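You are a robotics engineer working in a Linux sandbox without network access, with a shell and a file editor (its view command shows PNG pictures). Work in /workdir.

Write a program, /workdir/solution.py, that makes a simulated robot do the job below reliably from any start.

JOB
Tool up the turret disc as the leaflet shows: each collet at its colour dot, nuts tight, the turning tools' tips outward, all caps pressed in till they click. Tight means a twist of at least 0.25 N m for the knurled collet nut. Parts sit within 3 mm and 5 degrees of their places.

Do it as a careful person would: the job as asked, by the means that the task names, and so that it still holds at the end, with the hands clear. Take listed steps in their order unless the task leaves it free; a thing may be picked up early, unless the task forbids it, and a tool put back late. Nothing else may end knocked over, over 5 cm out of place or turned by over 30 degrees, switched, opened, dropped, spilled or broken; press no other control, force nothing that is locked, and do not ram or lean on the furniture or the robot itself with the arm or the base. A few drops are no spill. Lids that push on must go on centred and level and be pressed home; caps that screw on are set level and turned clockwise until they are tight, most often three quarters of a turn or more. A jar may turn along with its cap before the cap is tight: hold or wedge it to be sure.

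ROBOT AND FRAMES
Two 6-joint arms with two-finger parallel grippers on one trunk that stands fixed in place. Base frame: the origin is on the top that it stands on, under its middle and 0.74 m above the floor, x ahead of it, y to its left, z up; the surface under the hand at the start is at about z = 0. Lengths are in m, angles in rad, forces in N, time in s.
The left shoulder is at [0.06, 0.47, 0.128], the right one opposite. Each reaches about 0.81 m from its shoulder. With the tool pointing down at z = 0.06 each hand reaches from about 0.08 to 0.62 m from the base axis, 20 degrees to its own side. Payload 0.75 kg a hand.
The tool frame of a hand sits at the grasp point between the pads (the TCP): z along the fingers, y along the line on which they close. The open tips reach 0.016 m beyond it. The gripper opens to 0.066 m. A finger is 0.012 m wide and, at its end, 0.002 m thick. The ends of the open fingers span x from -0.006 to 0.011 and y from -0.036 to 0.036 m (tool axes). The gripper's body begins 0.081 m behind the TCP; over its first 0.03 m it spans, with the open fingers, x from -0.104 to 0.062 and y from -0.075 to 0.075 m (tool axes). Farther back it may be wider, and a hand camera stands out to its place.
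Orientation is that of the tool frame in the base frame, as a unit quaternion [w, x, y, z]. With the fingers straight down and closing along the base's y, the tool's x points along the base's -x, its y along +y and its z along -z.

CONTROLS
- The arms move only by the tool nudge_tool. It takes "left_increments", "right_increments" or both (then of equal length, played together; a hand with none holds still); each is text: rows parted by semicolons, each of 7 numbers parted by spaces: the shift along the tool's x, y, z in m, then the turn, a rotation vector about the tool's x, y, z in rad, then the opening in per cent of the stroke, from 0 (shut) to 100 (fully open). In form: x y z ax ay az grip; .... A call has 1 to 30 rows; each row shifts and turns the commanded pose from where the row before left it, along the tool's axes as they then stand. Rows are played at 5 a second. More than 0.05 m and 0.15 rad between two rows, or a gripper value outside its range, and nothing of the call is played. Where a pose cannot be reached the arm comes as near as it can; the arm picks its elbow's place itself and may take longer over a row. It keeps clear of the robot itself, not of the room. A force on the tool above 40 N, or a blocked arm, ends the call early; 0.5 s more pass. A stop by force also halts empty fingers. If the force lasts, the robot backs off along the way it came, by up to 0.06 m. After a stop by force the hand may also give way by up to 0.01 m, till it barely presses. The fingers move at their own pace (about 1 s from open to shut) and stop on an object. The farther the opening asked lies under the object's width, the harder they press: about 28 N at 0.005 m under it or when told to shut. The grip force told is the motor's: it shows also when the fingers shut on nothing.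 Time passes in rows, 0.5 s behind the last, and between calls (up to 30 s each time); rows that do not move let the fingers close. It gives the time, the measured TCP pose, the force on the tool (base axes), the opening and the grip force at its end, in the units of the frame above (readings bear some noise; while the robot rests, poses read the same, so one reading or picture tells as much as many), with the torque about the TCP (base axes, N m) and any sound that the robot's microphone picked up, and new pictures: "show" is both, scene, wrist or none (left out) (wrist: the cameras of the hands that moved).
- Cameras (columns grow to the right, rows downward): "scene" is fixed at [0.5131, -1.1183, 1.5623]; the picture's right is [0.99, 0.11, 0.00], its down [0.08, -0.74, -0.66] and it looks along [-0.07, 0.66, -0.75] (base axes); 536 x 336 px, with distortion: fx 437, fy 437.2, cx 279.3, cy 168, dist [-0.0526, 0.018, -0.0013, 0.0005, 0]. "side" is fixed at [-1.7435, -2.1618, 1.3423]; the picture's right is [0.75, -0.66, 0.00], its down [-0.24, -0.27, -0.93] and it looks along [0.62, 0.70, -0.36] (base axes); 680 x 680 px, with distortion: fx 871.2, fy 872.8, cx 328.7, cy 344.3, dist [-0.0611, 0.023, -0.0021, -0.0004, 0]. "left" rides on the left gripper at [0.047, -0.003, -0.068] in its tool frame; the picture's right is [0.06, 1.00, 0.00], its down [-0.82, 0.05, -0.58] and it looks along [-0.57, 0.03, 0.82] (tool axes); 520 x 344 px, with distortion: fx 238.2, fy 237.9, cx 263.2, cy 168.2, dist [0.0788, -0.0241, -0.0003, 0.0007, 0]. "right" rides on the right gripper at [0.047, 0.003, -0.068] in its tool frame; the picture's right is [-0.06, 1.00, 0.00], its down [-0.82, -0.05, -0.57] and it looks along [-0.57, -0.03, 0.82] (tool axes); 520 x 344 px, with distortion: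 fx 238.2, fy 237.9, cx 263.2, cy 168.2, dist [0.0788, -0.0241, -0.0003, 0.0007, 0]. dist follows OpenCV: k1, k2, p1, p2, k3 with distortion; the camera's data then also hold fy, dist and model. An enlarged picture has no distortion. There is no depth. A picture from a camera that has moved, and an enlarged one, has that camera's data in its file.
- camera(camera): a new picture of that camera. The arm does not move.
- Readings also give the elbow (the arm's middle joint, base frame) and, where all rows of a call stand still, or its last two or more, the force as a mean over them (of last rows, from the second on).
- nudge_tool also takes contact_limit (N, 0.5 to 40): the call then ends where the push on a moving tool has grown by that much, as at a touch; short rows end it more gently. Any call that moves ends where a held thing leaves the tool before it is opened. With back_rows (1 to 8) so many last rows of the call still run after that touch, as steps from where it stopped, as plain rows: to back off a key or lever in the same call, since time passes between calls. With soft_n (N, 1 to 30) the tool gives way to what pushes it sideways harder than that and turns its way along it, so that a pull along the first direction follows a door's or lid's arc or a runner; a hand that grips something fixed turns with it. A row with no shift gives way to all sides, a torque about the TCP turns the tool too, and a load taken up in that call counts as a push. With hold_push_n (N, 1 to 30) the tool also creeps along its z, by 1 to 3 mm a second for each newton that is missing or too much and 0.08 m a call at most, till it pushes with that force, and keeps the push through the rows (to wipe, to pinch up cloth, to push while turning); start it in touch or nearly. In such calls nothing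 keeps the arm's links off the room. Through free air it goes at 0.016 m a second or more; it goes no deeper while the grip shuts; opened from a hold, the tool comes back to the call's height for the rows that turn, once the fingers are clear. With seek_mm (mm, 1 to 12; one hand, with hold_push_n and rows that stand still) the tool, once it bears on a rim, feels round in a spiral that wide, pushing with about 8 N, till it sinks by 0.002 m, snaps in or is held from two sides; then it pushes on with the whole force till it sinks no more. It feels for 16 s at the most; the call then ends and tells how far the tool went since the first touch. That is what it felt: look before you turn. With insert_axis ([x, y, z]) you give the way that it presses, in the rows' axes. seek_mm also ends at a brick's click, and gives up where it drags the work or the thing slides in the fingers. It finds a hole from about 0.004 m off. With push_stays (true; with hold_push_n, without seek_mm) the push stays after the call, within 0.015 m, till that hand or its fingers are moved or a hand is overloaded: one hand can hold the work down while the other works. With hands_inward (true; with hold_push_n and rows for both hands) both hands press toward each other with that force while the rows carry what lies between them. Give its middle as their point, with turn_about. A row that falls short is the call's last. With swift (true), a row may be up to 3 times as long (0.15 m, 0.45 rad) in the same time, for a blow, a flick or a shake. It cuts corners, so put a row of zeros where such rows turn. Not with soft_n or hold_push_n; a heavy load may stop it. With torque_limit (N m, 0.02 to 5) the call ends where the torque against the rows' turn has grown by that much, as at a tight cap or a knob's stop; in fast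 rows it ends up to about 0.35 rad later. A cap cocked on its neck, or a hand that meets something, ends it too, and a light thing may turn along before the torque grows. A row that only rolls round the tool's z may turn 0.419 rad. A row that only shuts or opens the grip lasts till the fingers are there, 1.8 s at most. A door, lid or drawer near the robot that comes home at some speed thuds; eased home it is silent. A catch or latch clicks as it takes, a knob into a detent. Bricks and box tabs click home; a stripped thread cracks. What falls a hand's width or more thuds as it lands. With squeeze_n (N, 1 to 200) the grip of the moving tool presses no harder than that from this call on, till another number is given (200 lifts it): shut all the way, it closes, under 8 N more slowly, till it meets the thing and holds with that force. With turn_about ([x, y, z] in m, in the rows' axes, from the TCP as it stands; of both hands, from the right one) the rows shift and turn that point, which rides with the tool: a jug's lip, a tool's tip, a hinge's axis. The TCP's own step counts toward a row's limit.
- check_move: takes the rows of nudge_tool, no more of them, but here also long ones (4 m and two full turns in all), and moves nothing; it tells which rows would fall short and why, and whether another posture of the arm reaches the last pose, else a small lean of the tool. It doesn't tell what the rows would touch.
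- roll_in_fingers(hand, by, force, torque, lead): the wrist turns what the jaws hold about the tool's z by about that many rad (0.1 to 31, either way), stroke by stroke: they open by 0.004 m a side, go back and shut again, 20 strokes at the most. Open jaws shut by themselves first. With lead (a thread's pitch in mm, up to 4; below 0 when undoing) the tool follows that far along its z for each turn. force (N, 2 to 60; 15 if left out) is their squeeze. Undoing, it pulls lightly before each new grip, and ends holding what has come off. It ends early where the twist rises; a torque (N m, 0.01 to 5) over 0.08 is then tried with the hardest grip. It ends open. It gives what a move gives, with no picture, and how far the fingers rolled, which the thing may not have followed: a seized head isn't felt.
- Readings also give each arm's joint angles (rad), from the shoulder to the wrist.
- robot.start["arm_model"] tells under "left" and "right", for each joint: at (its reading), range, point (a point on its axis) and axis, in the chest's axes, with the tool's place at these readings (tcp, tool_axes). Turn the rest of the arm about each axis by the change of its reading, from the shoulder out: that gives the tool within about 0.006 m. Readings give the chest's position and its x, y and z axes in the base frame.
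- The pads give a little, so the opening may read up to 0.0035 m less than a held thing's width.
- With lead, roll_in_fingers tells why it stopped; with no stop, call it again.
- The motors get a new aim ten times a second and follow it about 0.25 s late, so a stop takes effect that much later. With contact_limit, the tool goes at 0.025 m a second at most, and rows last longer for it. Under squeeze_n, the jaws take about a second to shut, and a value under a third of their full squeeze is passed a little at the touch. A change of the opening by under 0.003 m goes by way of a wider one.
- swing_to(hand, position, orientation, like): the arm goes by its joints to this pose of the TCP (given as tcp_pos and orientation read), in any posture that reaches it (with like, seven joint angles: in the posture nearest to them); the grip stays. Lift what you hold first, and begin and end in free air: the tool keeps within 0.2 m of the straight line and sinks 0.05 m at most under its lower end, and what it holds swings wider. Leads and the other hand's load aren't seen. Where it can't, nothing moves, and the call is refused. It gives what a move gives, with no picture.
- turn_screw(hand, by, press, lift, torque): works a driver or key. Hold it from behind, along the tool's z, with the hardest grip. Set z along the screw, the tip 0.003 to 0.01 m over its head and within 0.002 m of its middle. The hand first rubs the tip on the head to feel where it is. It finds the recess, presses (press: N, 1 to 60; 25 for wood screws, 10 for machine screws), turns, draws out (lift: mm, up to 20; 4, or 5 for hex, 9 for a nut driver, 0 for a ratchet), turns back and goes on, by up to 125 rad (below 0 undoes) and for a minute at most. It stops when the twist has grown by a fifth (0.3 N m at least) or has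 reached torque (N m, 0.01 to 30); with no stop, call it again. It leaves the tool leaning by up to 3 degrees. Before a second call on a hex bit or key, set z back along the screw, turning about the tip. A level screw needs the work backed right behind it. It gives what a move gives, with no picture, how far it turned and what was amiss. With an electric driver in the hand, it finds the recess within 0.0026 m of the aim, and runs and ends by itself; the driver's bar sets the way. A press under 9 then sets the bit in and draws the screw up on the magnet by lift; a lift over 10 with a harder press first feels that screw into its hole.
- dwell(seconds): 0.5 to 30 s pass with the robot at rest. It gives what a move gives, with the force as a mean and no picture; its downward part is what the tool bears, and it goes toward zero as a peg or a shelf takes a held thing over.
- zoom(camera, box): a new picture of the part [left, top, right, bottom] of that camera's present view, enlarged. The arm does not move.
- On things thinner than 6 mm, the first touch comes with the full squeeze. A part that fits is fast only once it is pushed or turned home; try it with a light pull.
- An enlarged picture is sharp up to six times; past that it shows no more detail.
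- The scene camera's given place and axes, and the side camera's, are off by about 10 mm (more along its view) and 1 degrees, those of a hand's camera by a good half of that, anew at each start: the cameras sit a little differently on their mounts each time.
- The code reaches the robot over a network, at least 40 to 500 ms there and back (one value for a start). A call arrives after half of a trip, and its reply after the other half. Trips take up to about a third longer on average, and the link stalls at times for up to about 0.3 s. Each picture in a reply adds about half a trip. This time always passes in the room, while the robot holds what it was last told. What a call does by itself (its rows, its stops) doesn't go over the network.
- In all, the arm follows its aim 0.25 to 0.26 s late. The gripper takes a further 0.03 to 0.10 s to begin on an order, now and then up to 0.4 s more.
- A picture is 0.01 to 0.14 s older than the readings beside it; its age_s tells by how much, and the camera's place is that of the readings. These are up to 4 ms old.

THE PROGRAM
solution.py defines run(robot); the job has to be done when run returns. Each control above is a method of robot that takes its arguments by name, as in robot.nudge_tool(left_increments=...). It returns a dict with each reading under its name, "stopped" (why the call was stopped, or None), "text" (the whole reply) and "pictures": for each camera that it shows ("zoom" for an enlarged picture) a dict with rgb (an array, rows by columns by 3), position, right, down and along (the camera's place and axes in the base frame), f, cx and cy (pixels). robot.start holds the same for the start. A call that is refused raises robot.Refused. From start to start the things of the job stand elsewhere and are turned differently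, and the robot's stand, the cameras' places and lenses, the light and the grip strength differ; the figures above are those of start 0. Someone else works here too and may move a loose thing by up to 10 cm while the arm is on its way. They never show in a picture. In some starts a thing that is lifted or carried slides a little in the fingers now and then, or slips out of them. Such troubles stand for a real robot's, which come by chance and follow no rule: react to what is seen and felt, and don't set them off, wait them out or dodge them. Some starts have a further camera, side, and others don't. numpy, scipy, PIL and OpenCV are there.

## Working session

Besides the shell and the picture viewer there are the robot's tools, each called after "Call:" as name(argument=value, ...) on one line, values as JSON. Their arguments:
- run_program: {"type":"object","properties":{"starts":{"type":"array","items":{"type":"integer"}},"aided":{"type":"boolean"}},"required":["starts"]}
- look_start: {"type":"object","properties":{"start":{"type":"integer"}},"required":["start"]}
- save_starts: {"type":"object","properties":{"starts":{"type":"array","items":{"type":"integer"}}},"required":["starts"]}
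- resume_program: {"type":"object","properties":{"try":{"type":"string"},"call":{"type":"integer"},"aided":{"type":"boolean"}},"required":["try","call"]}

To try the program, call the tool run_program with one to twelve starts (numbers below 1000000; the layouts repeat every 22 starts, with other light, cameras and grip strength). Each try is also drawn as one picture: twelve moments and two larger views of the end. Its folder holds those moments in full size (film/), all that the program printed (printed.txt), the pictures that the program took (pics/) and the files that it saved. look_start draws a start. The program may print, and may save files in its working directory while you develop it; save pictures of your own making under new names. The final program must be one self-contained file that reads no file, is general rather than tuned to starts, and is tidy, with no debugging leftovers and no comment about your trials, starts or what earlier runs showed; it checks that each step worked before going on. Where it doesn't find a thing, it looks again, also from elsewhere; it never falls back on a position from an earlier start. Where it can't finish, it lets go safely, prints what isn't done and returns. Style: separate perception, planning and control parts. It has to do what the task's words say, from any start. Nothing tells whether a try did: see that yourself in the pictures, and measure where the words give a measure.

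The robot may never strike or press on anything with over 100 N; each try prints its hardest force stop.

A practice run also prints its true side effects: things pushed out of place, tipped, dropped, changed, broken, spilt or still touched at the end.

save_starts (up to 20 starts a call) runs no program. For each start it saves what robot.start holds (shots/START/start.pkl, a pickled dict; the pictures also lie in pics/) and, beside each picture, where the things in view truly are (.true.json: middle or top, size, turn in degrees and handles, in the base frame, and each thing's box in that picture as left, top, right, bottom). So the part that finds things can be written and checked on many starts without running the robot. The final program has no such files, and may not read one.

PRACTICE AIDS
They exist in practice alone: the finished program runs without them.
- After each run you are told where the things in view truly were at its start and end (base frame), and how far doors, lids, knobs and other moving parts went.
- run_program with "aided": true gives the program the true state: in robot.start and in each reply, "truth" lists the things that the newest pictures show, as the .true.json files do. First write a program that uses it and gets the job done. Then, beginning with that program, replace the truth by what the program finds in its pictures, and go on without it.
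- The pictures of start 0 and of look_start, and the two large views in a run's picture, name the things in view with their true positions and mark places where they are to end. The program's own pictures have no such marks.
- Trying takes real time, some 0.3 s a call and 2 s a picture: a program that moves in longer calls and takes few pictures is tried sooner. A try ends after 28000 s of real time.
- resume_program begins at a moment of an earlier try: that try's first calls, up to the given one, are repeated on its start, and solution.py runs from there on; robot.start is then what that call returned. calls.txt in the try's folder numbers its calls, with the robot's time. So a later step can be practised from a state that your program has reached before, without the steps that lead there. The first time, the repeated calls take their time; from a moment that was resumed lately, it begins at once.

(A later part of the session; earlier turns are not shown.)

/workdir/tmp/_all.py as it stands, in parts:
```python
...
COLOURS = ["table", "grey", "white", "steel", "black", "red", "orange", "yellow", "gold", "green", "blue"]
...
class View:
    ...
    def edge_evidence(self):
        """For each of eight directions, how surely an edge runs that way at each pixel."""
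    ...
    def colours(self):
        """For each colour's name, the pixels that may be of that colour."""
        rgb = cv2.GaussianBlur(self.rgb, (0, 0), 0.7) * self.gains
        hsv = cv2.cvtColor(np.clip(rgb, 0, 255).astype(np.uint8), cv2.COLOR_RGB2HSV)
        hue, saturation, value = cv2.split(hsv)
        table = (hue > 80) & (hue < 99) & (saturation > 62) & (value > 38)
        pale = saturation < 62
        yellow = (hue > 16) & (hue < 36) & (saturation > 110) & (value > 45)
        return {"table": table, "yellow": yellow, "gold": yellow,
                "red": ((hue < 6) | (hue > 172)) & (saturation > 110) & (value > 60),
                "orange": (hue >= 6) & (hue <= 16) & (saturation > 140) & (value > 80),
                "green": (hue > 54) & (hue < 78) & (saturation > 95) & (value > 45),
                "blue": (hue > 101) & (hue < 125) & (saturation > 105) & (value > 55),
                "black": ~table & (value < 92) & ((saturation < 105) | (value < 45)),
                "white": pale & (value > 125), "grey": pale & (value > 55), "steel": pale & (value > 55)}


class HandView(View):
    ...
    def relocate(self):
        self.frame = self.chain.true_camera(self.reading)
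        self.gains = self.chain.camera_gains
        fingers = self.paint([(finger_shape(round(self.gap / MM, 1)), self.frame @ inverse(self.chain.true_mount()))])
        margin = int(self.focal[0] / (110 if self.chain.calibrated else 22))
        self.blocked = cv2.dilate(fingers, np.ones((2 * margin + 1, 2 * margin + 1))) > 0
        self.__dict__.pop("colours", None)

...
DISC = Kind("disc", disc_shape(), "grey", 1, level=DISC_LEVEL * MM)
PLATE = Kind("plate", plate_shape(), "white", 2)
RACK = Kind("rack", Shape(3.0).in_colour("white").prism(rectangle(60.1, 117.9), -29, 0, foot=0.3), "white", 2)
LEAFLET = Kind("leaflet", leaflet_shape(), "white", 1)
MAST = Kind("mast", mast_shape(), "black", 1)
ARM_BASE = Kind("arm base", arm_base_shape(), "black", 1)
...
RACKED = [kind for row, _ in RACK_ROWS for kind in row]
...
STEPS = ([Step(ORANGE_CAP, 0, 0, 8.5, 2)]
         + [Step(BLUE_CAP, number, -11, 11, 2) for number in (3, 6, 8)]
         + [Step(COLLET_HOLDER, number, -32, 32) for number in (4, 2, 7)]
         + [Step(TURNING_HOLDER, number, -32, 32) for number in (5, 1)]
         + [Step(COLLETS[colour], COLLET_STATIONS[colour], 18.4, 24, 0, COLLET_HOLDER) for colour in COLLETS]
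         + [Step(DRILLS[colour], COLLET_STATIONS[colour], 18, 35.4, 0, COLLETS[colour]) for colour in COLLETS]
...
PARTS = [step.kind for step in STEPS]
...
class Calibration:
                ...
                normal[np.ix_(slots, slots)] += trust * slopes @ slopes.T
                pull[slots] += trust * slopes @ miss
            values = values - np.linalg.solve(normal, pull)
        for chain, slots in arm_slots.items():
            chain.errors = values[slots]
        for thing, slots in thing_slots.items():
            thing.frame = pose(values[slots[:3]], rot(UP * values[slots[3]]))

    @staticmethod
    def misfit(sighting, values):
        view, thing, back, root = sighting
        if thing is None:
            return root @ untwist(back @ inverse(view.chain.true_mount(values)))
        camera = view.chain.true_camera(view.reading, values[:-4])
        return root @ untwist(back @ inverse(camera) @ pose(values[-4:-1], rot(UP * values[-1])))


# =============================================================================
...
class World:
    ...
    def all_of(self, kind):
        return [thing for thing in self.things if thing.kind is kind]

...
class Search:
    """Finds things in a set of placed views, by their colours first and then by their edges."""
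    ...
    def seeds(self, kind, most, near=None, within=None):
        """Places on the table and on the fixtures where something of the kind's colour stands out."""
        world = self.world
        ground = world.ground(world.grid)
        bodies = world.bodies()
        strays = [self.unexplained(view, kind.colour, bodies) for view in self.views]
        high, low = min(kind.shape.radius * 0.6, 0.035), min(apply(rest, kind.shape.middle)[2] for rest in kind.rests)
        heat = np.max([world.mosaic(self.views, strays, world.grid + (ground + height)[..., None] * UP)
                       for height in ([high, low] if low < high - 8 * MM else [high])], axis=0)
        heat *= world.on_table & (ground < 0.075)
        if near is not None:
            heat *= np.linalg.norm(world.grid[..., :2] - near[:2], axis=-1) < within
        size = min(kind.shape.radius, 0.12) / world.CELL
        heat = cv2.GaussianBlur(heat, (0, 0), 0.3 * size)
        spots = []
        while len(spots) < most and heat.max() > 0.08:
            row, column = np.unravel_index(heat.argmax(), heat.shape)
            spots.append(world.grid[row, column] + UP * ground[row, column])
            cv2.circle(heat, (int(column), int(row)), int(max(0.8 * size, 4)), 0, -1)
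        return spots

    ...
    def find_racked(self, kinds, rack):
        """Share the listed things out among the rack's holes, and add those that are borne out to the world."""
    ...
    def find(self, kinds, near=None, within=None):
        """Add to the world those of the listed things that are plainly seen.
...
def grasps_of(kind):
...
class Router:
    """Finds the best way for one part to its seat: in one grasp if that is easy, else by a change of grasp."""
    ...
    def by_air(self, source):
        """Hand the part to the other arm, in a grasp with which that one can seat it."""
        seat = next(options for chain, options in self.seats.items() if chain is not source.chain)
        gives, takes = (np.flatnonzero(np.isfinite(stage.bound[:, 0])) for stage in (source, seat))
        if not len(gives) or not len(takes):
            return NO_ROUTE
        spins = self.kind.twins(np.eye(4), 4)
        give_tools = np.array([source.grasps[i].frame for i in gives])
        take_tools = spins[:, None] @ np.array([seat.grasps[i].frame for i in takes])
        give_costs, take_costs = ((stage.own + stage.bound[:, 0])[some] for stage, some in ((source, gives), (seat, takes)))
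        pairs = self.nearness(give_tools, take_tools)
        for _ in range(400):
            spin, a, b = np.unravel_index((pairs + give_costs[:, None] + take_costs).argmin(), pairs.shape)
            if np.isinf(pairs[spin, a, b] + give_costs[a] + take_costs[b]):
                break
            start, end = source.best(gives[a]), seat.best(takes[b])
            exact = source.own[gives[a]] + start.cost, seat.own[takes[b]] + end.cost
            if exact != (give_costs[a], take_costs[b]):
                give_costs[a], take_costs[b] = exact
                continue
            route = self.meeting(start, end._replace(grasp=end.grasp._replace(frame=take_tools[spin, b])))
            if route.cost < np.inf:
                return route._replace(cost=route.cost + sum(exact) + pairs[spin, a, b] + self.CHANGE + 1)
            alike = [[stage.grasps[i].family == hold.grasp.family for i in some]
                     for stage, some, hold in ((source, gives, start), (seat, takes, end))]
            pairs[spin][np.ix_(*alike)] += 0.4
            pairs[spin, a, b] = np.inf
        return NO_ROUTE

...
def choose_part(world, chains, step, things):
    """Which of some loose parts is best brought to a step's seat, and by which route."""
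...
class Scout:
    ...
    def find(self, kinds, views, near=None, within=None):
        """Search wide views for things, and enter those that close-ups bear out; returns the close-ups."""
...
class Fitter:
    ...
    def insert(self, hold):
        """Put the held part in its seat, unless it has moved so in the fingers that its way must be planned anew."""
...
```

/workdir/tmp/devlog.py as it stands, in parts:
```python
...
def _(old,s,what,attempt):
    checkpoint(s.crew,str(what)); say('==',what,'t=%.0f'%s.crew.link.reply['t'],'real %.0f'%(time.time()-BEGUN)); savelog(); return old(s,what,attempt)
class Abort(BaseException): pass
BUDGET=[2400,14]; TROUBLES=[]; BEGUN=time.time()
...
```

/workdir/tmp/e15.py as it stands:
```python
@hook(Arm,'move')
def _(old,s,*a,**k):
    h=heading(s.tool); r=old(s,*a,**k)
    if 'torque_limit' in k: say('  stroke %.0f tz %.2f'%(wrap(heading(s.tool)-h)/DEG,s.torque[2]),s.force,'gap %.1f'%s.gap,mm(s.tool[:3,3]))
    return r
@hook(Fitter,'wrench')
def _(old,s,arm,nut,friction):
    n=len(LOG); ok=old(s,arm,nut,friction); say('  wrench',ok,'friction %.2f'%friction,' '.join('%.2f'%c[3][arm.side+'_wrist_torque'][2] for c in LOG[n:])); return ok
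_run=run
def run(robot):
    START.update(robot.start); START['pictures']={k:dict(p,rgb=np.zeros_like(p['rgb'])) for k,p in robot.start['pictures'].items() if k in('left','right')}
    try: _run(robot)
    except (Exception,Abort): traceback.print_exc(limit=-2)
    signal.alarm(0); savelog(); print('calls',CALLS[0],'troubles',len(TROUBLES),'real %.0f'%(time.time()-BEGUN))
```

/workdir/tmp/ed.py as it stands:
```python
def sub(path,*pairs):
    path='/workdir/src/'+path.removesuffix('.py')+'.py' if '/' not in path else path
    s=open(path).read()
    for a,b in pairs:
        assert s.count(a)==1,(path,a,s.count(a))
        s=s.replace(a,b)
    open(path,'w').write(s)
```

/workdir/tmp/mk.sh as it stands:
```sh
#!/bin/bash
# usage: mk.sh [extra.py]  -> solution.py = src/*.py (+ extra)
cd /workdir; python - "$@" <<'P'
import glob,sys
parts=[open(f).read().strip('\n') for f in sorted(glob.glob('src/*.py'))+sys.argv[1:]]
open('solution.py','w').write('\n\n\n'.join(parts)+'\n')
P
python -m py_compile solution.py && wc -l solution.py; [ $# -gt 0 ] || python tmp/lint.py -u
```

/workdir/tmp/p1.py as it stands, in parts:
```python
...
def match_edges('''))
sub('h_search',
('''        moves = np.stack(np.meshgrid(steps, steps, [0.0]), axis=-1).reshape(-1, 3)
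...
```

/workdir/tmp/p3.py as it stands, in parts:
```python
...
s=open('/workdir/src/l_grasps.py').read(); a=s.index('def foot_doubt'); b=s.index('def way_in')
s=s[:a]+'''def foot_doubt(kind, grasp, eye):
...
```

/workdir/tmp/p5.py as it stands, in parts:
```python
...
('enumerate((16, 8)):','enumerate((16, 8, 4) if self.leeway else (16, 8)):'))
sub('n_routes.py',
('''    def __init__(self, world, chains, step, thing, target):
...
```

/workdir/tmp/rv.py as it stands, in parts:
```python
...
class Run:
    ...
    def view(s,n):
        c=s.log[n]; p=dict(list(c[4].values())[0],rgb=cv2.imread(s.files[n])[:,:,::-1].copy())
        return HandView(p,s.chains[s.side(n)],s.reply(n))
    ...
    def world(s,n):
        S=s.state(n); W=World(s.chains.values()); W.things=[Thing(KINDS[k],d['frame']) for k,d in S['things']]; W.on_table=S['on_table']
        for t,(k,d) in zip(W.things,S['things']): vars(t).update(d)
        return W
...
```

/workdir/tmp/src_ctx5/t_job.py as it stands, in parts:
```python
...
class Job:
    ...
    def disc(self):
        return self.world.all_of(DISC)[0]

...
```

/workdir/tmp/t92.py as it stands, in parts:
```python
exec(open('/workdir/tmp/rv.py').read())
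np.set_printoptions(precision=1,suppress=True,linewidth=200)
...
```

View /workdir/tmp/v.png

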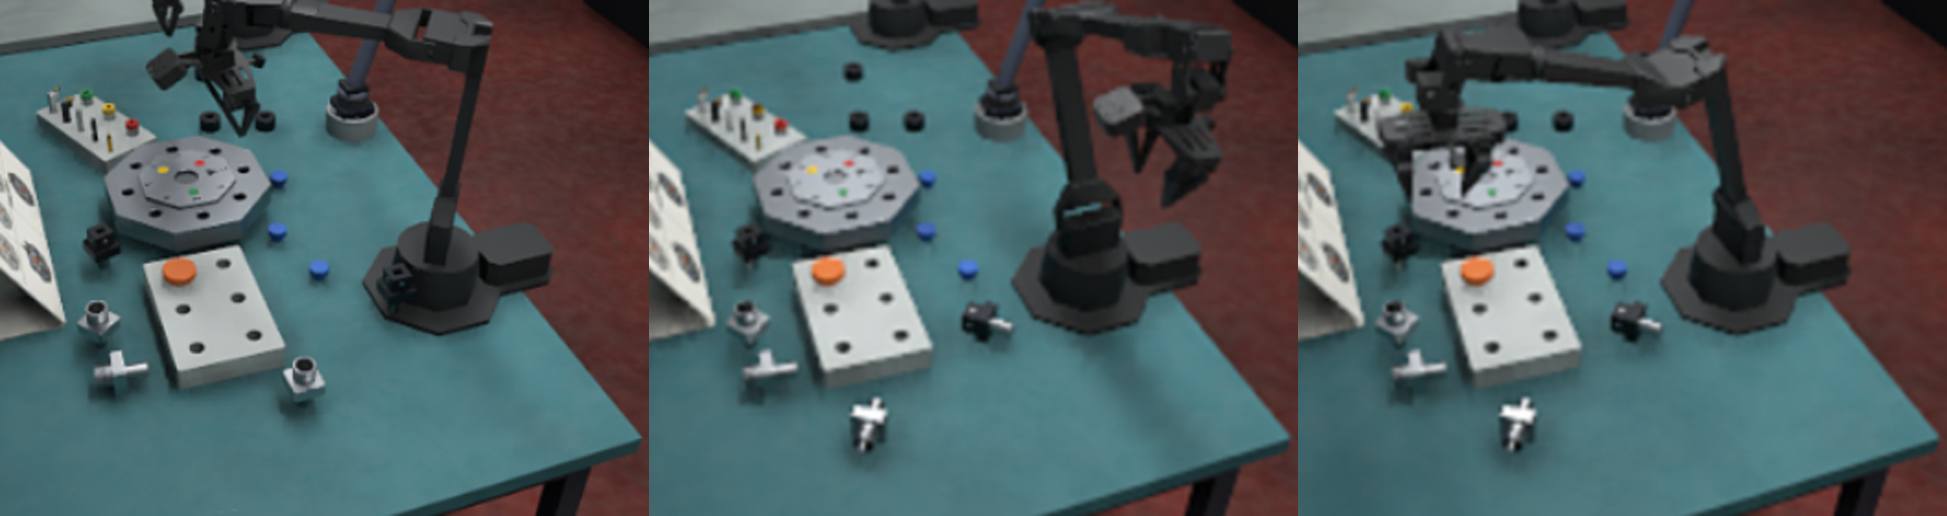

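```bash
cd /workdir; python - <<'E'
import sys; sys.path.insert(0,'tmp')
from ed import sub
sub('c_view',("""    @cached_property
    def tones(self):
        return cv2.GaussianBlur(np.log(self.rgb.astype(np.float32) + 25), (0, 0), 0.7)
""","""    @property
    @lru_cache(maxsize=10)
    def tones(self):
        return cv2.GaussianBlur(cv2.LUT(self.rgb, np.log(np.arange(256, dtype=np.float32) + 25)), (0, 0), 0.7)
"""),
("""        return np.array([cv2.GaussianBlur(layer, (0, 0), blur) * blur ** 0.7 for layer in self.edge_evidence()], np.float32)
""","""        return as_bytes(cv2.GaussianBlur(layer, (0, 0), blur) * blur ** 0.7 for layer in self.edge_evidence())
"""),
("""        return np.array([cv2.GaussianBlur(cv2.dilate(cv2.GaussianBlur(layer, (0, 0), 1), kernel), (0, 0), radius)
                         for layer in self.edge_evidence()], np.float32)
""","""        return as_bytes(cv2.GaussianBlur(cv2.dilate(cv2.GaussianBlur(layer, (0, 0), 1), kernel), (0, 0), radius)
                        for layer in self.edge_evidence())
"""),
("""    return weights[some] @ maps[bins, v.clip(0, view.height - 1), u.clip(0, view.width - 1)], weights[some].sum()
""","""    return weights[some] @ maps[bins, v.clip(0, view.height - 1), u.clip(0, view.width - 1)] / 255, weights[some].sum()
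"""),
("""class View:
""","""def as_bytes(layers):
    \"\"\"Maps of values from 0 to 1, stacked and scaled to 255.\"\"\"
    return np.array([cv2.convertScaleAbs(layer, alpha=255) for layer in layers])


class View:
"""))
E
cat > tmp/t93.py <<'E'
exec(open('/workdir/tmp/rv.py').read())
import resource
rss=lambda:resource.getrusage(resource.RUSAGE_SELF).ru_maxrss/1024
print('base',rss())
R=Run(sys.argv[1]); n=sorted(R.D['states'])[1]; full=R.world(n); W=R.world(n); W.things=[t for t in W.things if t.kind in (MAST,ARM_BASE,DISC)]
wide=[R.view(k) for k in sorted(R.files) if k<n and R.log[k][1]=='camera']; close=[R.view(k) for k in sorted(R.files) if k<n and R.log[k][1]=='zoom']
print(len(wide),len(close),rss()); t0=time.time()
for k in (LEAFLET,PLATE,RACK): Search(W,wide).find([k])
print('fixtures',rss(),time.time()-t0)
miss=lambda kinds:list((Counter(kinds)-Counter(t.kind for t in W.things)).elements())
Search(W,close[:6]).find_racked(miss(RACKED),W.all_of(RACK)[0]); print('rack',rss(),time.time()-t0,len(miss(PARTS)))
f,_=Search(W,wide).find(miss(PARTS)); print('wide',rss(),time.time()-t0,len(miss(PARTS))); W.things=[t for t in W.things if t not in f]
Search(W,close).find(miss(PARTS)); print('close',rss(),time.time()-t0,len(miss(PARTS)))
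del wide,close
C=list(R.chains.values()); disc=W.all_of(DISC)[0].frame
for step in STEPS:
    c=[t for t in W.all_of(step.kind) if not t.fitted]
    if c:
        th,route=choose_part(W,C,step,c); a=rss()
        r=Router(W,C,step,th); t1=time.time(); [r.by_air(s) for s in r.picks]; print(step.kind.name,len(grasps_of(step.kind)),'%d %d %.0fs'%(a,rss(),time.time()-t1),end='; '); th.frame=disc@step.place; th.fitted=True
E
python tmp/t93.py 038_start148
```

```text
base 95.34375
39 29 152.09765625
fixtures 339.97265625 6.37420654296875
rack 339.97265625 10.152997732162476 12
wide 385.39453125 24.910568714141846 0
close 450.05078125 40.35443687438965 0
orange cap 1226 450 450 1s; blue cap 1226 450 450 1s; blue cap 1226 450 450 0s; blue cap 1226 450 450 0s; collet holder 15907 450 3117 134s; collet holder 15907 3117 3361 52s; collet holder 15907 3361 3361 47s; turning holder 9692 3361 3361 1s; turning holder 9692 3361 3361 13s; red collet 1730 3361 3361 2s; yellow collet 1730 3361 3361 1s; green collet 1730 3361 3361 2s; spot drill 1243 3361 3361 2s; twist drill 1243 3361 3361 2s; reamer 1243 3361 3361 3s; nut 1243 3361 3361 5s; nut 1243 3361 3361 3s; nut 1243 3361 3361 4s; facing tool 4972 3361 3361 1s; threading tool 4972 3361 3361 0s; 
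```

```bash
cd /workdir; grep -n "colours" src/*.py | grep -v "^src/c_view"; python - <<'E'
import sys,re; sys.path.insert(0,'tmp')
from ed import sub
sub('n_routes',("""        gives, takes = (np.flatnonzero(np.isfinite(stage.bound[:, 0])) for stage in (source, seat))
""","""        gives, takes = self.sample(source), self.sample(seat)
"""),("""    @staticmethod
    def nearness(""","""    @staticmethod
    def sample(stage, most=900):
        \"\"\"The numbers of some grasps that may work at a stage, drawn more densely from the better ones.\"\"\"
        bounds = stage.own + stage.bound[:, 0]
        order = np.argsort(bounds)[:np.isfinite(bounds).sum()]
        return order[np.unique((np.linspace(0, 1, most, endpoint=False) ** 2 * len(order)).astype(int))] if len(order) > most else order

    @staticmethod
    def nearness("""))
sub('c_view',("""    @cached_property
    def colours(self):
        \"\"\"For each colour's name, the pixels that may be of that colour.\"\"\"
""","""    def coloured(self, name):
        \"\"\"The pixels that may be of a colour.\"\"\"
        return self.colour_bits & (1 << COLOURS.index(name)) > 0

    @cached_property
    def colour_bits(self):
"""),("""        return {"table": table, "yellow": yellow, "gold": yellow,
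                "red": ((hue < 6) | (hue > 172)) & (saturation > 110) & (value > 60),
                "orange": (hue >= 6) & (hue <= 16) & (saturation > 140) & (value > 80),
                "green": (hue > 54) & (hue < 78) & (saturation > 95) & (value > 45),
                "blue": (hue > 101) & (hue < 125) & (saturation > 105) & (value > 55),
                "black": ~table & (value < 92) & ((saturation < 105) | (value < 45)),
                "white": pale & (value > 125), "grey": pale & (value > 55), "steel": pale & (value > 55)}
""","""        masks = {"table": table, "yellow": yellow, "gold": yellow,
                 "red": ((hue < 6) | (hue > 172)) & (saturation > 110) & (value > 60),
                 "orange": (hue >= 6) & (hue <= 16) & (saturation > 140) & (value > 80),
                 "green": (hue > 54) & (hue < 78) & (saturation > 95) & (value > 45),
                 "blue": (hue > 101) & (hue < 125) & (saturation > 105) & (value > 55),
                 "black": ~table & (value < 92) & ((saturation < 105) | (value < 45)),
                 "white": pale & (value > 125), "grey": pale & (value > 55), "steel": pale & (value > 55)}
        return sum(masks[name].astype(np.uint16) << number for number, name in enumerate(COLOURS))
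"""),("""self.__dict__.pop("colours", None)""","""self.__dict__.pop("colour_bits", None)"""))
for f in ('g_world','h_search'):
    p='src/%s.py'%f; s=open(p).read(); s=re.sub(r'view\.colours\[([^\]]+)\]',r'view.coloured(\1)',s); open(p,'w').write(s)
sub('h_search',("return np.where(alike, np.nan, np.maximum(view.coloured(colour), glint))","return np.where(alike, np.nan, np.maximum(view.coloured(colour), glint)).astype(np.float32)"))
E
python tmp/t93.py 038_start148
```

```text
src/g_world.py:77:        teal = self.mosaic(views, [view.colours["table"] for view in views], self.grid) > 0.4
src/h_search.py:11:        _, _, stats, centres = cv2.connectedComponentsWithStats(view.colours[colour].astype(np.uint8))
src/h_search.py:27:    """Finds things in a set of placed views, by their colours first and then by their edges."""
src/h_search.py:41:            alike |= (expected == COLOURS.index("black")) & ~view.colours["white"]
src/h_search.py:42:        glint = 0.5 * (colour == "black") * (view.colours["grey"] & ~view.colours["white"] & (expected == 0))
src/h_search.py:43:        return np.where(alike, np.nan, np.maximum(view.colours[colour], glint))
src/h_search.py:89:        """How well the shape's silhouette covers its colours, and no more of them is left beside it."""
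src/h_search.py:103:            glints = np.any([view.colours[other][area] for other in REFLECTIONS.get(name, (name,))], axis=0)
src/h_search.py:104:            right += np.maximum(view.colours[name][area], 0.6 * glints) @ np.where(np.isnan(strays[area]), 0.5, 1)
base 95.546875
39 29 152.1015625
fixtures 255.10546875 4.617377519607544
rack 270.85546875 8.089098930358887 12
wide 299.66796875 20.75021767616272 0
close 350.30078125 33.72331643104553 0
orange cap 1226 351 351 1s; blue cap 1226 352 352 1s; blue cap 1226 352 352 0s; blue cap 1226 352 352 0s; collet holder 15907 358 380 6s; collet holder 15907 380 380 3s; collet holder 15907 380 380 3s; turning holder 9692 380 380 0s; turning holder 9692 380 380 3s; red collet 1730 380 380 2s; yellow collet 1730 380 380 1s; green collet 1730 380 380 2s; spot drill 1243 380 380 2s; twist drill 1243 380 380 1s; reamer 1243 380 380 3s; nut 1243 380 380 5s; nut 1243 380 380 2s; nut 1243 380 380 4s; facing tool 4972 380 380 1s; threading tool 4972 380 380 1s; 
```

```bash
cd /workdir; python - <<'E'
import sys,re; sys.path.insert(0,'tmp')
from ed import sub
sub('c_view',("""    @cached_property
    def edge_maps(self):""","""    @property
    @lru_cache(maxsize=24)
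    def edge_maps(self):"""))
sub('tmp/e15.py',("'real %.0f'%(time.time()-BEGUN))\n"[:0]+"'troubles',len(TROUBLES),","'troubles',len(TROUBLES),'MB',__import__('resource').getrusage(0).ru_maxrss//1024,"))
E
python tmp/t93.py 038_start148 | cut -c1-200; sed -n 1,60p runs/038_start154/dev.txt | cut -c1-200; tmp/mk.sh | grep -v "unused local\|neighbors\|__str__"; tmp/mk.sh tmp/devlog.py tmp/e15.py
```

```text
base 95.09375
39 29 151.84375
fixtures 255.140625 5.574662923812866
rack 270.765625 9.109778642654419 12
wide 279.4296875 23.5152370929718 0
close 295.45703125 38.6321439743042 0
orange cap 1226 295 295 1s; blue cap 1226 295 295 1s; blue cap 1226 295 295 0s; blue cap 1226 295 295 0s; collet holder 15907 330 352 7s; collet holder 15907 352 353 3s; collet holder 15907 353 353 3s
[0] == the survey t=0 real 0
[138] == the orange cap in the middle t=321 real 325
[138] pick orange cap [447.4 316.6  51.4] up 1.0 l p0 h12 w52 c0.0 o66
[141]  pre 0.76 [ 2.1 -0.5 -1.1]
[148]  grabbed gap 50.5 [ 0.1  0.5  1.3 -0.1 -0.3 -0.3]
[152] insert the orange cap in the middle l p0 h11 w52 c0.1 o66
[154]  held 0.58 [-0.9  0.2  1. ] [ 0.3 -1.2 -0. ]
[156]  seat disc 0.68/247 [0.6 0.2 0.6]
[164]  lower True (0.3, 0) 0.8,-0.9,28 0.8,-0.4,24 0.2,-0.3,20(4N) -0.3,1.0,16 0.2,1.1,12 0.1,0.6,10 0.4,0.0,6 0.4,0.1,1
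[166]     snap 
[174] == the blue cap at station 3 t=379 real 358
[174] pick blue cap [230.6 410.9  13.9] up 1.0 l p-14 h14 w32 c0.1 o48
[176]  pre 0.83 [ 1.1 -0.5 -0.1]
[182]  grabbed gap 30.4 [-0.5 -0.1  0.9  0.5  0.7 -0.4]
[186] insert the blue cap at station 3 l p-14 h13 w32 c0.5 o48
2893 solution.py
3028 solution.py
```

Call:
run_program(starts=[147,148,149,150,151,152,153,154])

```text
start 147: the program ran to its end; ended at 1908 s after 1319 calls; force stops 0; side effects: none; picture: runs/039_start147/film.png
truly, at the start (base frame, m): collet holder middle [0.192, 0.118, 0.037], turned -125.0 degrees; red collet middle [0.422, -0.201, 0.038], turned -102.0 degrees; gold spot drill middle [0.491, -0.194, 0.037], turned -102.0 degrees; collet holder middle [0.27, 0.207, 0.037], turned -106.0 degrees; yellow collet middle [0.407, -0.274, 0.038], turned -102.0 degrees; black twist drill middle [0.481, -0.241, 0.042], turned -102.0 degrees; collet holder middle [0.615, 0.359, 0.037], turned -103.0 degrees; green collet middle [0.391, -0.348, 0.038], turned -102.0 degrees; silver reamer middle [0.471, -0.288, 0.041], turned -102.0 degrees; turning holder middle [0.147, 0.293, 0.023], turned -103.0 degrees; black facing tool middle [0.453, -0.333, 0.039], turned -102.0 degrees; turning holder middle [0.265, 0.441, 0.037], turned -11.0 degrees; silver threading tool middle [0.443, -0.38, 0.039], turned -102.0 degrees; knurled collet nut middle [0.167, -0.006, 0.013], turned 158.0 degrees; knurled collet nut middle [0.148, -0.164, 0.013], turned 32.0 degrees; knurled collet nut middle [0.22, -0.235, 0.013], turned 168.0 degrees
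truly, at the end (base frame, m): collet holder middle [0.298, -0.022, 0.065], turned -137.0 degrees; red collet middle [0.298, -0.022, 0.096], turned -124.0 degrees; gold spot drill middle [0.298, -0.022, 0.111], turned -63.0 degrees; collet holder middle [0.442, -0.022, 0.065], turned -47.0 degrees; yellow collet middle [0.442, -0.022, 0.096], turned -60.0 degrees; black twist drill middle [0.442, -0.022, 0.116], turned 6.0 degrees; collet holder middle [0.37, 0.152, 0.065], turned 177.0 degrees; green collet middle [0.37, 0.153, 0.096], turned 57.0 degrees; silver reamer middle [0.37, 0.153, 0.115], turned 14.0 degrees; turning holder middle [0.268, 0.05, 0.065], turned -91.0 degrees; black facing tool middle [0.259, 0.05, 0.113], turned -91.0 degrees; turning holder middle [0.472, 0.05, 0.065], turned 180.0 degrees; silver threading tool middle [0.178, -0.099, 0.035], turned 29.0 degrees; knurled collet nut middle [0.37, 0.152, 0.104], turned -172.0 degrees; knurled collet nut middle [0.298, -0.022, 0.104], turned -52.0 degrees; knurled collet nut middle [0.442, -0.022, 0.104], turned 2.0 degrees
the orange cap in the middle: the fingers shut to 0 mm on the orange cap
the threading tool at station 5: something keeps the left hand from the threading tool
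the threading tool at station 5: the right arm has no clear way
the threading tool at station 5: the threading tool is not where it was seen
the threading tool at station 5: the right arm has no clear way
the threading tool at station 5: the right arm has no clear way
the threading tool at station 5: the right arm has no clear way
the threading tool at station 5: the right arm has no clear way
the threading tool at station 5: the right arm has no clear way
the threading tool at station 5: the right arm has no clear way
the threading tool at station 5: the right arm has no clear way
the threading tool at station 5: the right arm has no clear way
Stopped: too much went wrong with the threading tool at station 5
Not done: the threading tool at station 5
calls 1319 troubles 11 MB 305 real 1884

start 148: the program ran to its end; ended at 1946 s after 1442 calls; force stops 0; side effects: none; picture: runs/039_start148/film.png
truly, at the start (base frame, m): collet holder middle [0.234, 0.432, 0.037], turned 41.0 degrees; red collet middle [0.482, -0.174, 0.038], turned -98.0 degrees; gold spot drill middle [0.55, -0.162, 0.037], turned -98.0 degrees; collet holder middle [0.192, 0.138, 0.037], turned -60.0 degrees; yellow collet middle [0.472, -0.249, 0.038], turned -98.0 degrees; black twist drill middle [0.543, -0.21, 0.042], turned -98.0 degrees; collet holder middle [0.271, 0.139, 0.037], turned 93.0 degrees; green collet middle [0.462, -0.323, 0.038], turned -98.0 degrees; silver reamer middle [0.537, -0.258, 0.041], turned -98.0 degrees; turning holder middle [0.211, 0.338, 0.037], turned 80.0 degrees; black facing tool middle [0.522, -0.304, 0.039], turned -98.0 degrees; turning holder middle [0.553, 0.357, 0.037], turned -35.0 degrees; silver threading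 tool middle [0.516, -0.352, 0.039], turned -98.0 degrees; knurled collet nut middle [0.316, -0.216, 0.013], turned 96.0 degrees; knurled collet nut middle [0.341, -0.302, 0.013], turned -116.0 degrees; knurled collet nut middle [0.241, -0.272, 0.013], turned -137.0 degrees
truly, at the end (base frame, m): collet holder middle [0.298, -0.072, 0.065], turned 133.0 degrees; red collet middle [0.298, -0.072, 0.096], turned -56.0 degrees; gold spot drill middle [0.298, -0.072, 0.111], turned -92.0 degrees; collet holder middle [0.442, -0.072, 0.065], turned -138.0 degrees; yellow collet middle [0.442, -0.072, 0.096], turned -61.0 degrees; black twist drill middle [0.442, -0.072, 0.116], turned -106.0 degrees; collet holder middle [0.37, 0.102, 0.065], turned -92.0 degrees; green collet middle [0.37, 0.102, 0.096], turned -89.0 degrees; silver reamer middle [0.37, 0.102, 0.115], turned -4.0 degrees; turning holder middle [0.472, 0.0, 0.065], turned -180.0 degrees; black facing tool middle [0.259, 0.0, 0.113], turned -89.0 degrees; turning holder middle [0.268, 0.0, 0.065], turned -90.0 degrees; silver threading tool middle [0.48, 0.0, 0.113], turned 90.0 degrees; knurled collet nut middle [0.442, -0.072, 0.104], turned 26.0 degrees; knurled collet nut middle [0.298, -0.072, 0.104], turned -111.0 degrees; knurled collet nut middle [0.37, 0.102, 0.104], turned 82.0 degrees
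the turning holder at station 5: the turning holder slipped from the left hand
The disc is tooled up.
calls 1442 troubles 1 MB 346 real 1984

start 149: the program ran to its end; ended at 1430 s after 664 calls; force stops 0; side effects: none; picture: runs/039_start149/film.png
truly, at the start (base frame, m): collet holder middle [0.336, 0.626, 0.037], turned -87.0 degrees; red collet middle [0.417, -0.074, 0.038], turned -66.0 degrees; gold spot drill middle [0.469, -0.028, 0.037], turned -66.0 degrees; collet holder middle [0.576, 0.428, 0.037], turned 129.0 degrees; yellow collet middle [0.448, -0.143, 0.038], turned -66.0 degrees; black twist drill middle [0.488, -0.072, 0.042], turned -66.0 degrees; collet holder middle [0.563, 0.514, 0.023], turned 174.0 degrees; green collet middle [0.479, -0.211, 0.038], turned -66.0 degrees; silver reamer middle [0.508, -0.115, 0.041], turned -66.0 degrees; turning holder middle [0.538, 0.256, 0.037], turned -73.0 degrees; black facing tool middle [0.52, -0.163, 0.039], turned -66.0 degrees; turning holder middle [0.142, 0.503, 0.045], turned 180.0 degrees; silver threading tool middle [0.54, -0.206, 0.039], turned -66.0 degrees; knurled collet nut middle [0.158, -0.059, 0.013], turned 68.0 degrees; knurled collet nut middle [0.26, -0.091, 0.013], turned -179.0 degrees; knurled collet nut middle [0.216, -0.286, 0.013], turned 2.0 degrees
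truly, at the end (base frame, m): collet holder middle [0.332, 0.689, 0.023], turned -112.0 degrees; red collet middle [0.417, -0.074, 0.038], turned -66.0 degrees; gold spot drill middle [0.469, -0.028, 0.037], turned -66.0 degrees; collet holder middle [0.576, 0.428, 0.037], turned 129.0 degrees; yellow collet middle [0.448, -0.143, 0.038], turned -66.0 degrees; black twist drill middle [0.488, -0.072, 0.042], turned -66.0 degrees; collet holder middle [0.563, 0.514, 0.023], turned 174.0 degrees; green collet middle [0.479, -0.211, 0.038], turned -66.0 degrees; silver reamer middle [0.508, -0.115, 0.041], turned -66.0 degrees; turning holder middle [0.538, 0.256, 0.037], turned -73.0 degrees; black facing tool middle [0.52, -0.163, 0.039], turned -66.0 degrees; turning holder middle [0.502, 0.566, 0.023], turned 112.0 degrees; silver threading tool middle [0.54, -0.206, 0.039], turned -66.0 degrees; knurled collet nut middle [0.158, -0.059, 0.013], turned 68.0 degrees; knurled collet nut middle [0.26, -0.091, 0.013], turned -179.0 degrees; knurled collet nut middle [0.216, -0.286, 0.013], turned 2.0 degrees
Stopped: no collet holder was found
Not done: the collet holder at station 4; the collet holder at station 2; the collet holder at station 7; the turning holder at station 5; the turning holder at station 1; the red collet at station 2; the yellow collet at station 4; the green collet at station 7; the spot drill at station 2; the twist drill at station 4; the reamer at station 7; the nut at station 7; the nut at station 4; the nut at station 2; the facing tool at station 1; the threading tool at station 5
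calls 664 troubles 0 MB 307 real 1247

start 150: the program ran to its end; ended at 2640 s after 1918 calls; force stops 0; side effects: none; picture: runs/039_start150/film.png
truly, at the start (base frame, m): collet holder middle [0.098, 0.213, 0.037], turned -127.0 degrees; red collet middle [0.49, -0.096, 0.038], turned -90.0 degrees; gold spot drill middle [0.556, -0.075, 0.037], turned -90.0 degrees; collet holder middle [0.203, 0.354, 0.037], turned -90.0 degrees; yellow collet middle [0.49, -0.171, 0.038], turned -90.0 degrees; black twist drill middle [0.556, -0.123, 0.042], turned -90.0 degrees; collet holder middle [0.458, 0.236, 0.037], turned -50.0 degrees; green collet middle [0.49, -0.246, 0.038], turned -90.0 degrees; silver reamer middle [0.556, -0.171, 0.041], turned -90.0 degrees; turning holder middle [0.589, 0.404, 0.037], turned -29.0 degrees; black facing tool middle [0.548, -0.219, 0.039], turned -90.0 degrees; turning holder middle [0.547, 0.193, 0.037], turned 36.0 degrees; silver threading tool middle [0.548, -0.267, 0.039], turned -90.0 degrees; knurled collet nut middle [0.225, 0.002, 0.013], turned -128.0 degrees; knurled collet nut middle [0.255, -0.071, 0.013], turned 105.0 degrees; knurled collet nut middle [0.147, -0.179, 0.013], turned -71.0 degrees
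truly, at the end (base frame, m): collet holder middle [0.442, 0.028, 0.065], turned -138.0 degrees; red collet middle [0.298, 0.028, 0.096], turned -82.0 degrees; collet holder middle [0.298, 0.028, 0.065], turned 133.0 degrees; yellow collet middle [0.443, 0.028, 0.096], turned 41.0 degrees; black twist drill middle [0.443, 0.028, 0.116], turned -7.0 degrees; collet holder middle [0.37, 0.202, 0.065], turned 177.0 degrees; green collet middle [0.37, 0.202, 0.096], turned -3.0 degrees; silver reamer middle [0.37, 0.202, 0.115], turned 32.0 degrees; turning holder middle [0.268, 0.1, 0.065], turned -90.0 degrees; black facing tool middle [0.259, 0.1, 0.113], turned -90.0 degrees; turning holder middle [0.472, 0.1, 0.065], turned 91.0 degrees; silver threading tool middle [0.48, 0.1, 0.113], turned 90.0 degrees; knurled collet nut middle [0.37, 0.202, 0.104], turned -71.0 degrees; knurled collet nut middle [0.442, 0.028, 0.104], turned 67.0 degrees; knurled collet nut middle [0.298, 0.028, 0.104], turned -44.0 degrees; blue blanking cap middle [0.298, 0.172, 0.06], turned 88.0 degrees
the reamer at station 7: the reamer does not go in
the threading tool at station 5: the threading tool does not go in
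The disc is tooled up.
calls 1918 troubles 2 MB 342 real 2603

start 151: the program ran to its end; ended at 3097 s after 2020 calls; force stops 0; side effects: none; picture: runs/039_start151/film.png
truly, at the start (base frame, m): collet holder middle [0.149, 0.201, 0.037], turned -43.0 degrees; red collet middle [0.338, -0.097, 0.038], turned -98.0 degrees; gold spot drill middle [0.407, -0.085, 0.037], turned -98.0 degrees; collet holder middle [0.215, 0.695, 0.023], turned -127.0 degrees; yellow collet middle [0.328, -0.171, 0.038], turned -98.0 degrees; black twist drill middle [0.4, -0.133, 0.042], turned -98.0 degrees; collet holder middle [0.037, 0.277, 0.023], turned 68.0 degrees; green collet middle [0.317, -0.245, 0.038], turned -98.0 degrees; silver reamer middle [0.393, -0.18, 0.041], turned -98.0 degrees; turning holder middle [0.406, 0.218, 0.037], turned 174.0 degrees; black facing tool middle [0.378, -0.227, 0.039], turned -98.0 degrees; turning holder middle [0.515, 0.408, 0.037], turned -112.0 degrees; silver threading tool middle [0.371, -0.274, 0.039], turned -98.0 degrees; knurled collet nut middle [0.142, -0.017, 0.013], turned 138.0 degrees; knurled collet nut middle [0.11, -0.107, 0.013], turned 39.0 degrees; knurled collet nut middle [0.243, -0.09, 0.013], turned -96.0 degrees
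truly, at the end (base frame, m): collet holder middle [0.342, 0.028, 0.065], turned -48.0 degrees; red collet middle [0.198, 0.028, 0.096], turned -70.0 degrees; gold spot drill middle [0.198, 0.028, 0.111], turned -62.0 degrees; collet holder middle [0.198, 0.028, 0.065], turned 132.0 degrees; yellow collet middle [0.343, 0.028, 0.096], turned -81.0 degrees; black twist drill middle [0.343, 0.028, 0.116], turned -61.0 degrees; collet holder middle [0.27, 0.202, 0.065], turned -3.0 degrees; green collet middle [0.27, 0.202, 0.096], turned 27.0 degrees; silver reamer middle [0.27, 0.202, 0.115], turned -4.0 degrees; turning holder middle [0.168, 0.1, 0.065], turned 90.0 degrees; black facing tool middle [0.177, 0.1, 0.113], turned 90.0 degrees; turning holder middle [0.372, 0.1, 0.065], turned 180.0 degrees; silver threading tool middle [0.507, 0.56, 0.035], turned -180.0 degrees; knurled collet nut middle [0.27, 0.202, 0.104], turned -140.0 degrees; knurled collet nut middle [0.342, 0.028, 0.104], turned -76.0 degrees; knurled collet nut middle [0.198, 0.028, 0.104], turned -74.0 degrees
the collet holder at station 7: the left arm has no clear way
the threading tool at station 5: the threading tool does not go in
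the threading tool at station 5: the threading tool does not go in
the threading tool at station 5: the threading tool does not go in
the threading tool at station 5: the threading tool is not where it was seen
Stopped: too much went wrong with the threading tool at station 5
Not done: the threading tool at station 5
calls 2020 troubles 5 MB 288 real 2842

start 152: the program ran to its end; ended at 1934 s after 1172 calls; force stops 0; side effects: none; picture: runs/039_start152/film.png
truly, at the start (base frame, m): collet holder middle [0.27, 0.581, 0.037], turned 79.0 degrees; red collet middle [0.289, -0.111, 0.038], turned -76.0 degrees; gold spot drill middle [0.348, -0.075, 0.037], turned -76.0 degrees; collet holder middle [0.448, 0.115, 0.037], turned 95.0 degrees; yellow collet middle [0.308, -0.184, 0.038], turned -76.0 degrees; black twist drill middle [0.36, -0.121, 0.042], turned -76.0 degrees; collet holder middle [0.425, 0.196, 0.037], turned 112.0 degrees; green collet middle [0.326, -0.257, 0.038], turned -76.0 degrees; silver reamer middle [0.372, -0.168, 0.041], turned -76.0 degrees; turning holder middle [0.407, 0.553, 0.037], turned 118.0 degrees; black facing tool middle [0.375, -0.216, 0.039], turned -76.0 degrees; turning holder middle [0.219, 0.74, 0.026], turned 79.0 degrees; silver threading tool middle [0.387, -0.263, 0.039], turned -76.0 degrees; knurled collet nut middle [0.114, -0.002, 0.013], turned -122.0 degrees; knurled collet nut middle [0.147, -0.138, 0.013], turned -170.0 degrees; knurled collet nut middle [0.003, -0.213, 0.013], turned -102.0 degrees
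truly, at the end (base frame, m): collet holder middle [0.342, 0.028, 0.065], turned 42.0 degrees; red collet middle [0.198, 0.028, 0.096], turned -48.0 degrees; collet holder middle [0.27, 0.202, 0.065], turned -2.0 degrees; yellow collet middle [0.342, 0.028, 0.096], turned -43.0 degrees; black twist drill middle [0.342, 0.028, 0.116], turned 30.0 degrees; collet holder middle [0.198, 0.028, 0.065], turned -47.0 degrees; silver reamer middle [0.27, 0.202, 0.115], turned 12.0 degrees; turning holder middle [0.372, 0.1, 0.065], turned 0.0 degrees; turning holder middle [0.168, 0.1, 0.065], turned -90.0 degrees; silver threading tool middle [0.38, 0.099, 0.113], turned 90.0 degrees; knurled collet nut middle [0.27, 0.202, 0.104], turned -53.0 degrees; knurled collet nut middle [0.342, 0.028, 0.104], turned 177.0 degrees; knurled collet nut middle [0.198, 0.028, 0.104], turned 171.0 degrees; blue blanking cap middle [0.342, 0.172, 0.06], turned -70.0 degrees; blue blanking cap middle [0.27, -0.002, 0.06], turned -150.0 degrees; blue blanking cap middle [0.198, 0.172, 0.06], turned -119.0 degrees
The disc is tooled up.
calls 1172 troubles 0 MB 299 real 1861

start 153: the program ran to its end; ended at 2514 s after 1504 calls; force stops 1, the hardest at 40 N; side effects: none; picture: runs/039_start153/film.png
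truly, at the start (base frame, m): collet holder middle [0.34, 0.514, 0.037], turned 169.0 degrees; red collet middle [0.445, -0.144, 0.038], turned -123.0 degrees; gold spot drill middle [0.512, -0.162, 0.037], turned -123.0 degrees; collet holder middle [0.281, 0.22, 0.037], turned 94.0 degrees; yellow collet middle [0.404, -0.207, 0.038], turned -123.0 degrees; black twist drill middle [0.486, -0.202, 0.042], turned -123.0 degrees; collet holder middle [0.161, 0.226, 0.037], turned -24.0 degrees; green collet middle [0.364, -0.27, 0.038], turned -123.0 degrees; silver reamer middle [0.46, -0.243, 0.041], turned -123.0 degrees; turning holder middle [0.597, 0.369, 0.037], turned 83.0 degrees; black facing tool middle [0.427, -0.278, 0.039], turned -123.0 degrees; turning holder middle [0.523, 0.132, 0.037], turned 107.0 degrees; silver threading tool middle [0.401, -0.319, 0.039], turned -123.0 degrees; knurled collet nut middle [0.209, -0.108, 0.013], turned 65.0 degrees; knurled collet nut middle [0.237, -0.204, 0.013], turned 18.0 degrees; knurled collet nut middle [0.127, -0.183, 0.013], turned -158.0 degrees
truly, at the end (base frame, m): collet holder middle [0.298, -0.022, 0.065], turned -47.0 degrees; red collet middle [0.298, -0.022, 0.096], turned -105.0 degrees; collet holder middle [0.37, 0.152, 0.065], turned 87.0 degrees; yellow collet middle [0.443, -0.022, 0.096], turned -77.0 degrees; black twist drill middle [0.443, -0.022, 0.116], turned 1.0 degrees; collet holder middle [0.442, -0.022, 0.065], turned 43.0 degrees; green collet middle [0.37, 0.152, 0.096], turned 29.0 degrees; silver reamer middle [0.37, 0.152, 0.115], turned 0.0 degrees; turning holder middle [0.268, 0.05, 0.065], turned -90.0 degrees; black facing tool middle [0.26, 0.05, 0.113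], turned -90.0 degrees; turning holder middle [0.472, 0.05, 0.065], turned 179.0 degrees; silver threading tool middle [0.48, 0.05, 0.113], turned 90.0 degrees; knurled collet nut middle [0.37, 0.152, 0.104], turned 57.0 degrees; knurled collet nut middle [0.442, -0.022, 0.104], turned 114.0 degrees; knurled collet nut middle [0.298, -0.022, 0.104], turned -174.0 degrees; blue blanking cap middle [0.37, -0.052, 0.06], turned 115.0 degrees
the turning holder at station 5: the turning holder is not where it was seen
the turning holder at station 5: the turning holder slipped from the left hand
the turning holder at station 5: the right arm was stopped on its way: stopped in row 18 (left hand): the held thing left the tool; the commanded pose is now the measured one
the turning holder at station 5: the turning holder slipped from the left hand
The disc is tooled up.
calls 1504 troubles 4 MB 311 real 2360

start 154: the program ran to its end; ended at 2861 s after 1569 calls; force stops 0; side effects: none; picture: runs/039_start154/film.png
truly, at the start (base frame, m): collet holder middle [0.351, 0.59, 0.037], turned -6.0 degrees; red collet middle [0.386, -0.119, 0.038], turned -90.0 degrees; gold spot drill middle [0.452, -0.098, 0.037], turned -90.0 degrees; collet holder middle [0.215, 0.288, 0.023], turned 144.0 degrees; yellow collet middle [0.386, -0.194, 0.038], turned -90.0 degrees; black twist drill middle [0.452, -0.146, 0.042], turned -90.0 degrees; collet holder middle [0.226, 0.214, 0.037], turned -161.0 degrees; green collet middle [0.386, -0.269, 0.038], turned -90.0 degrees; silver reamer middle [0.452, -0.194, 0.041], turned -90.0 degrees; turning holder middle [0.626, 0.483, 0.037], turned 120.0 degrees; black facing tool middle [0.443, -0.242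, 0.039], turned -90.0 degrees; turning holder middle [0.532, 0.228, 0.037], turned -162.0 degrees; silver threading tool middle [0.444, -0.29, 0.039], turned -90.0 degrees; knurled collet nut middle [0.208, 0.031, 0.013], turned -90.0 degrees; knurled collet nut middle [0.293, -0.125, 0.013], turned 59.0 degrees; knurled collet nut middle [0.248, -0.215, 0.013], turned 95.0 degrees
truly, at the end (base frame, m): collet holder middle [0.298, 0.028, 0.065], turned -134.0 degrees; red collet middle [0.298, 0.028, 0.096], turned -67.0 degrees; gold spot drill middle [0.298, 0.028, 0.111], turned -75.0 degrees; collet holder middle [0.37, 0.202, 0.065], turned 0.0 degrees; yellow collet middle [0.442, 0.028, 0.096], turned 45.0 degrees; black twist drill middle [0.442, 0.028, 0.116], turned -29.0 degrees; collet holder middle [0.442, 0.028, 0.065], turned 135.0 degrees; green collet middle [0.37, 0.201, 0.096], turned 26.0 degrees; silver reamer middle [0.029, -0.089, 0.006], turned 172.0 degrees; turning holder middle [0.268, 0.1, 0.065], turned 90.0 degrees; black facing tool middle [0.438, -0.246, 0.039], turned -91.0 degrees; turning holder middle [0.472, 0.1, 0.065], turned -90.0 degrees; silver threading tool middle [0.137, -0.068, 0.006], turned -126.0 degrees; knurled collet nut middle [0.208, 0.031, 0.013], turned -90.0 degrees; knurled collet nut middle [0.293, -0.125, 0.013], turned 59.0 degrees; knurled collet nut middle [0.248, -0.215, 0.013], turned 95.0 degrees
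the turning holder at station 5: the turning holder slipped from the left hand
the reamer at station 7: no hand can get at the reamer
the reamer at station 7: no hand can get at the reamer
the reamer at station 7: no hand can get at the reamer
the reamer at station 7: no hand can get at the reamer
the reamer at station 7: no hand can get at the reamer
the reamer at station 7: the fingers shut to 0 mm on the reamer
the reamer at station 7: the fingers shut to 0 mm on the reamer
Stopped: too much went wrong with the reamer at station 7
Not done: the reamer at station 7; the nut at station 7; the nut at station 4; the nut at station 2; the facing tool at station 1; the threading tool at station 5
calls 1569 troubles 8 MB 322 real 2380
```

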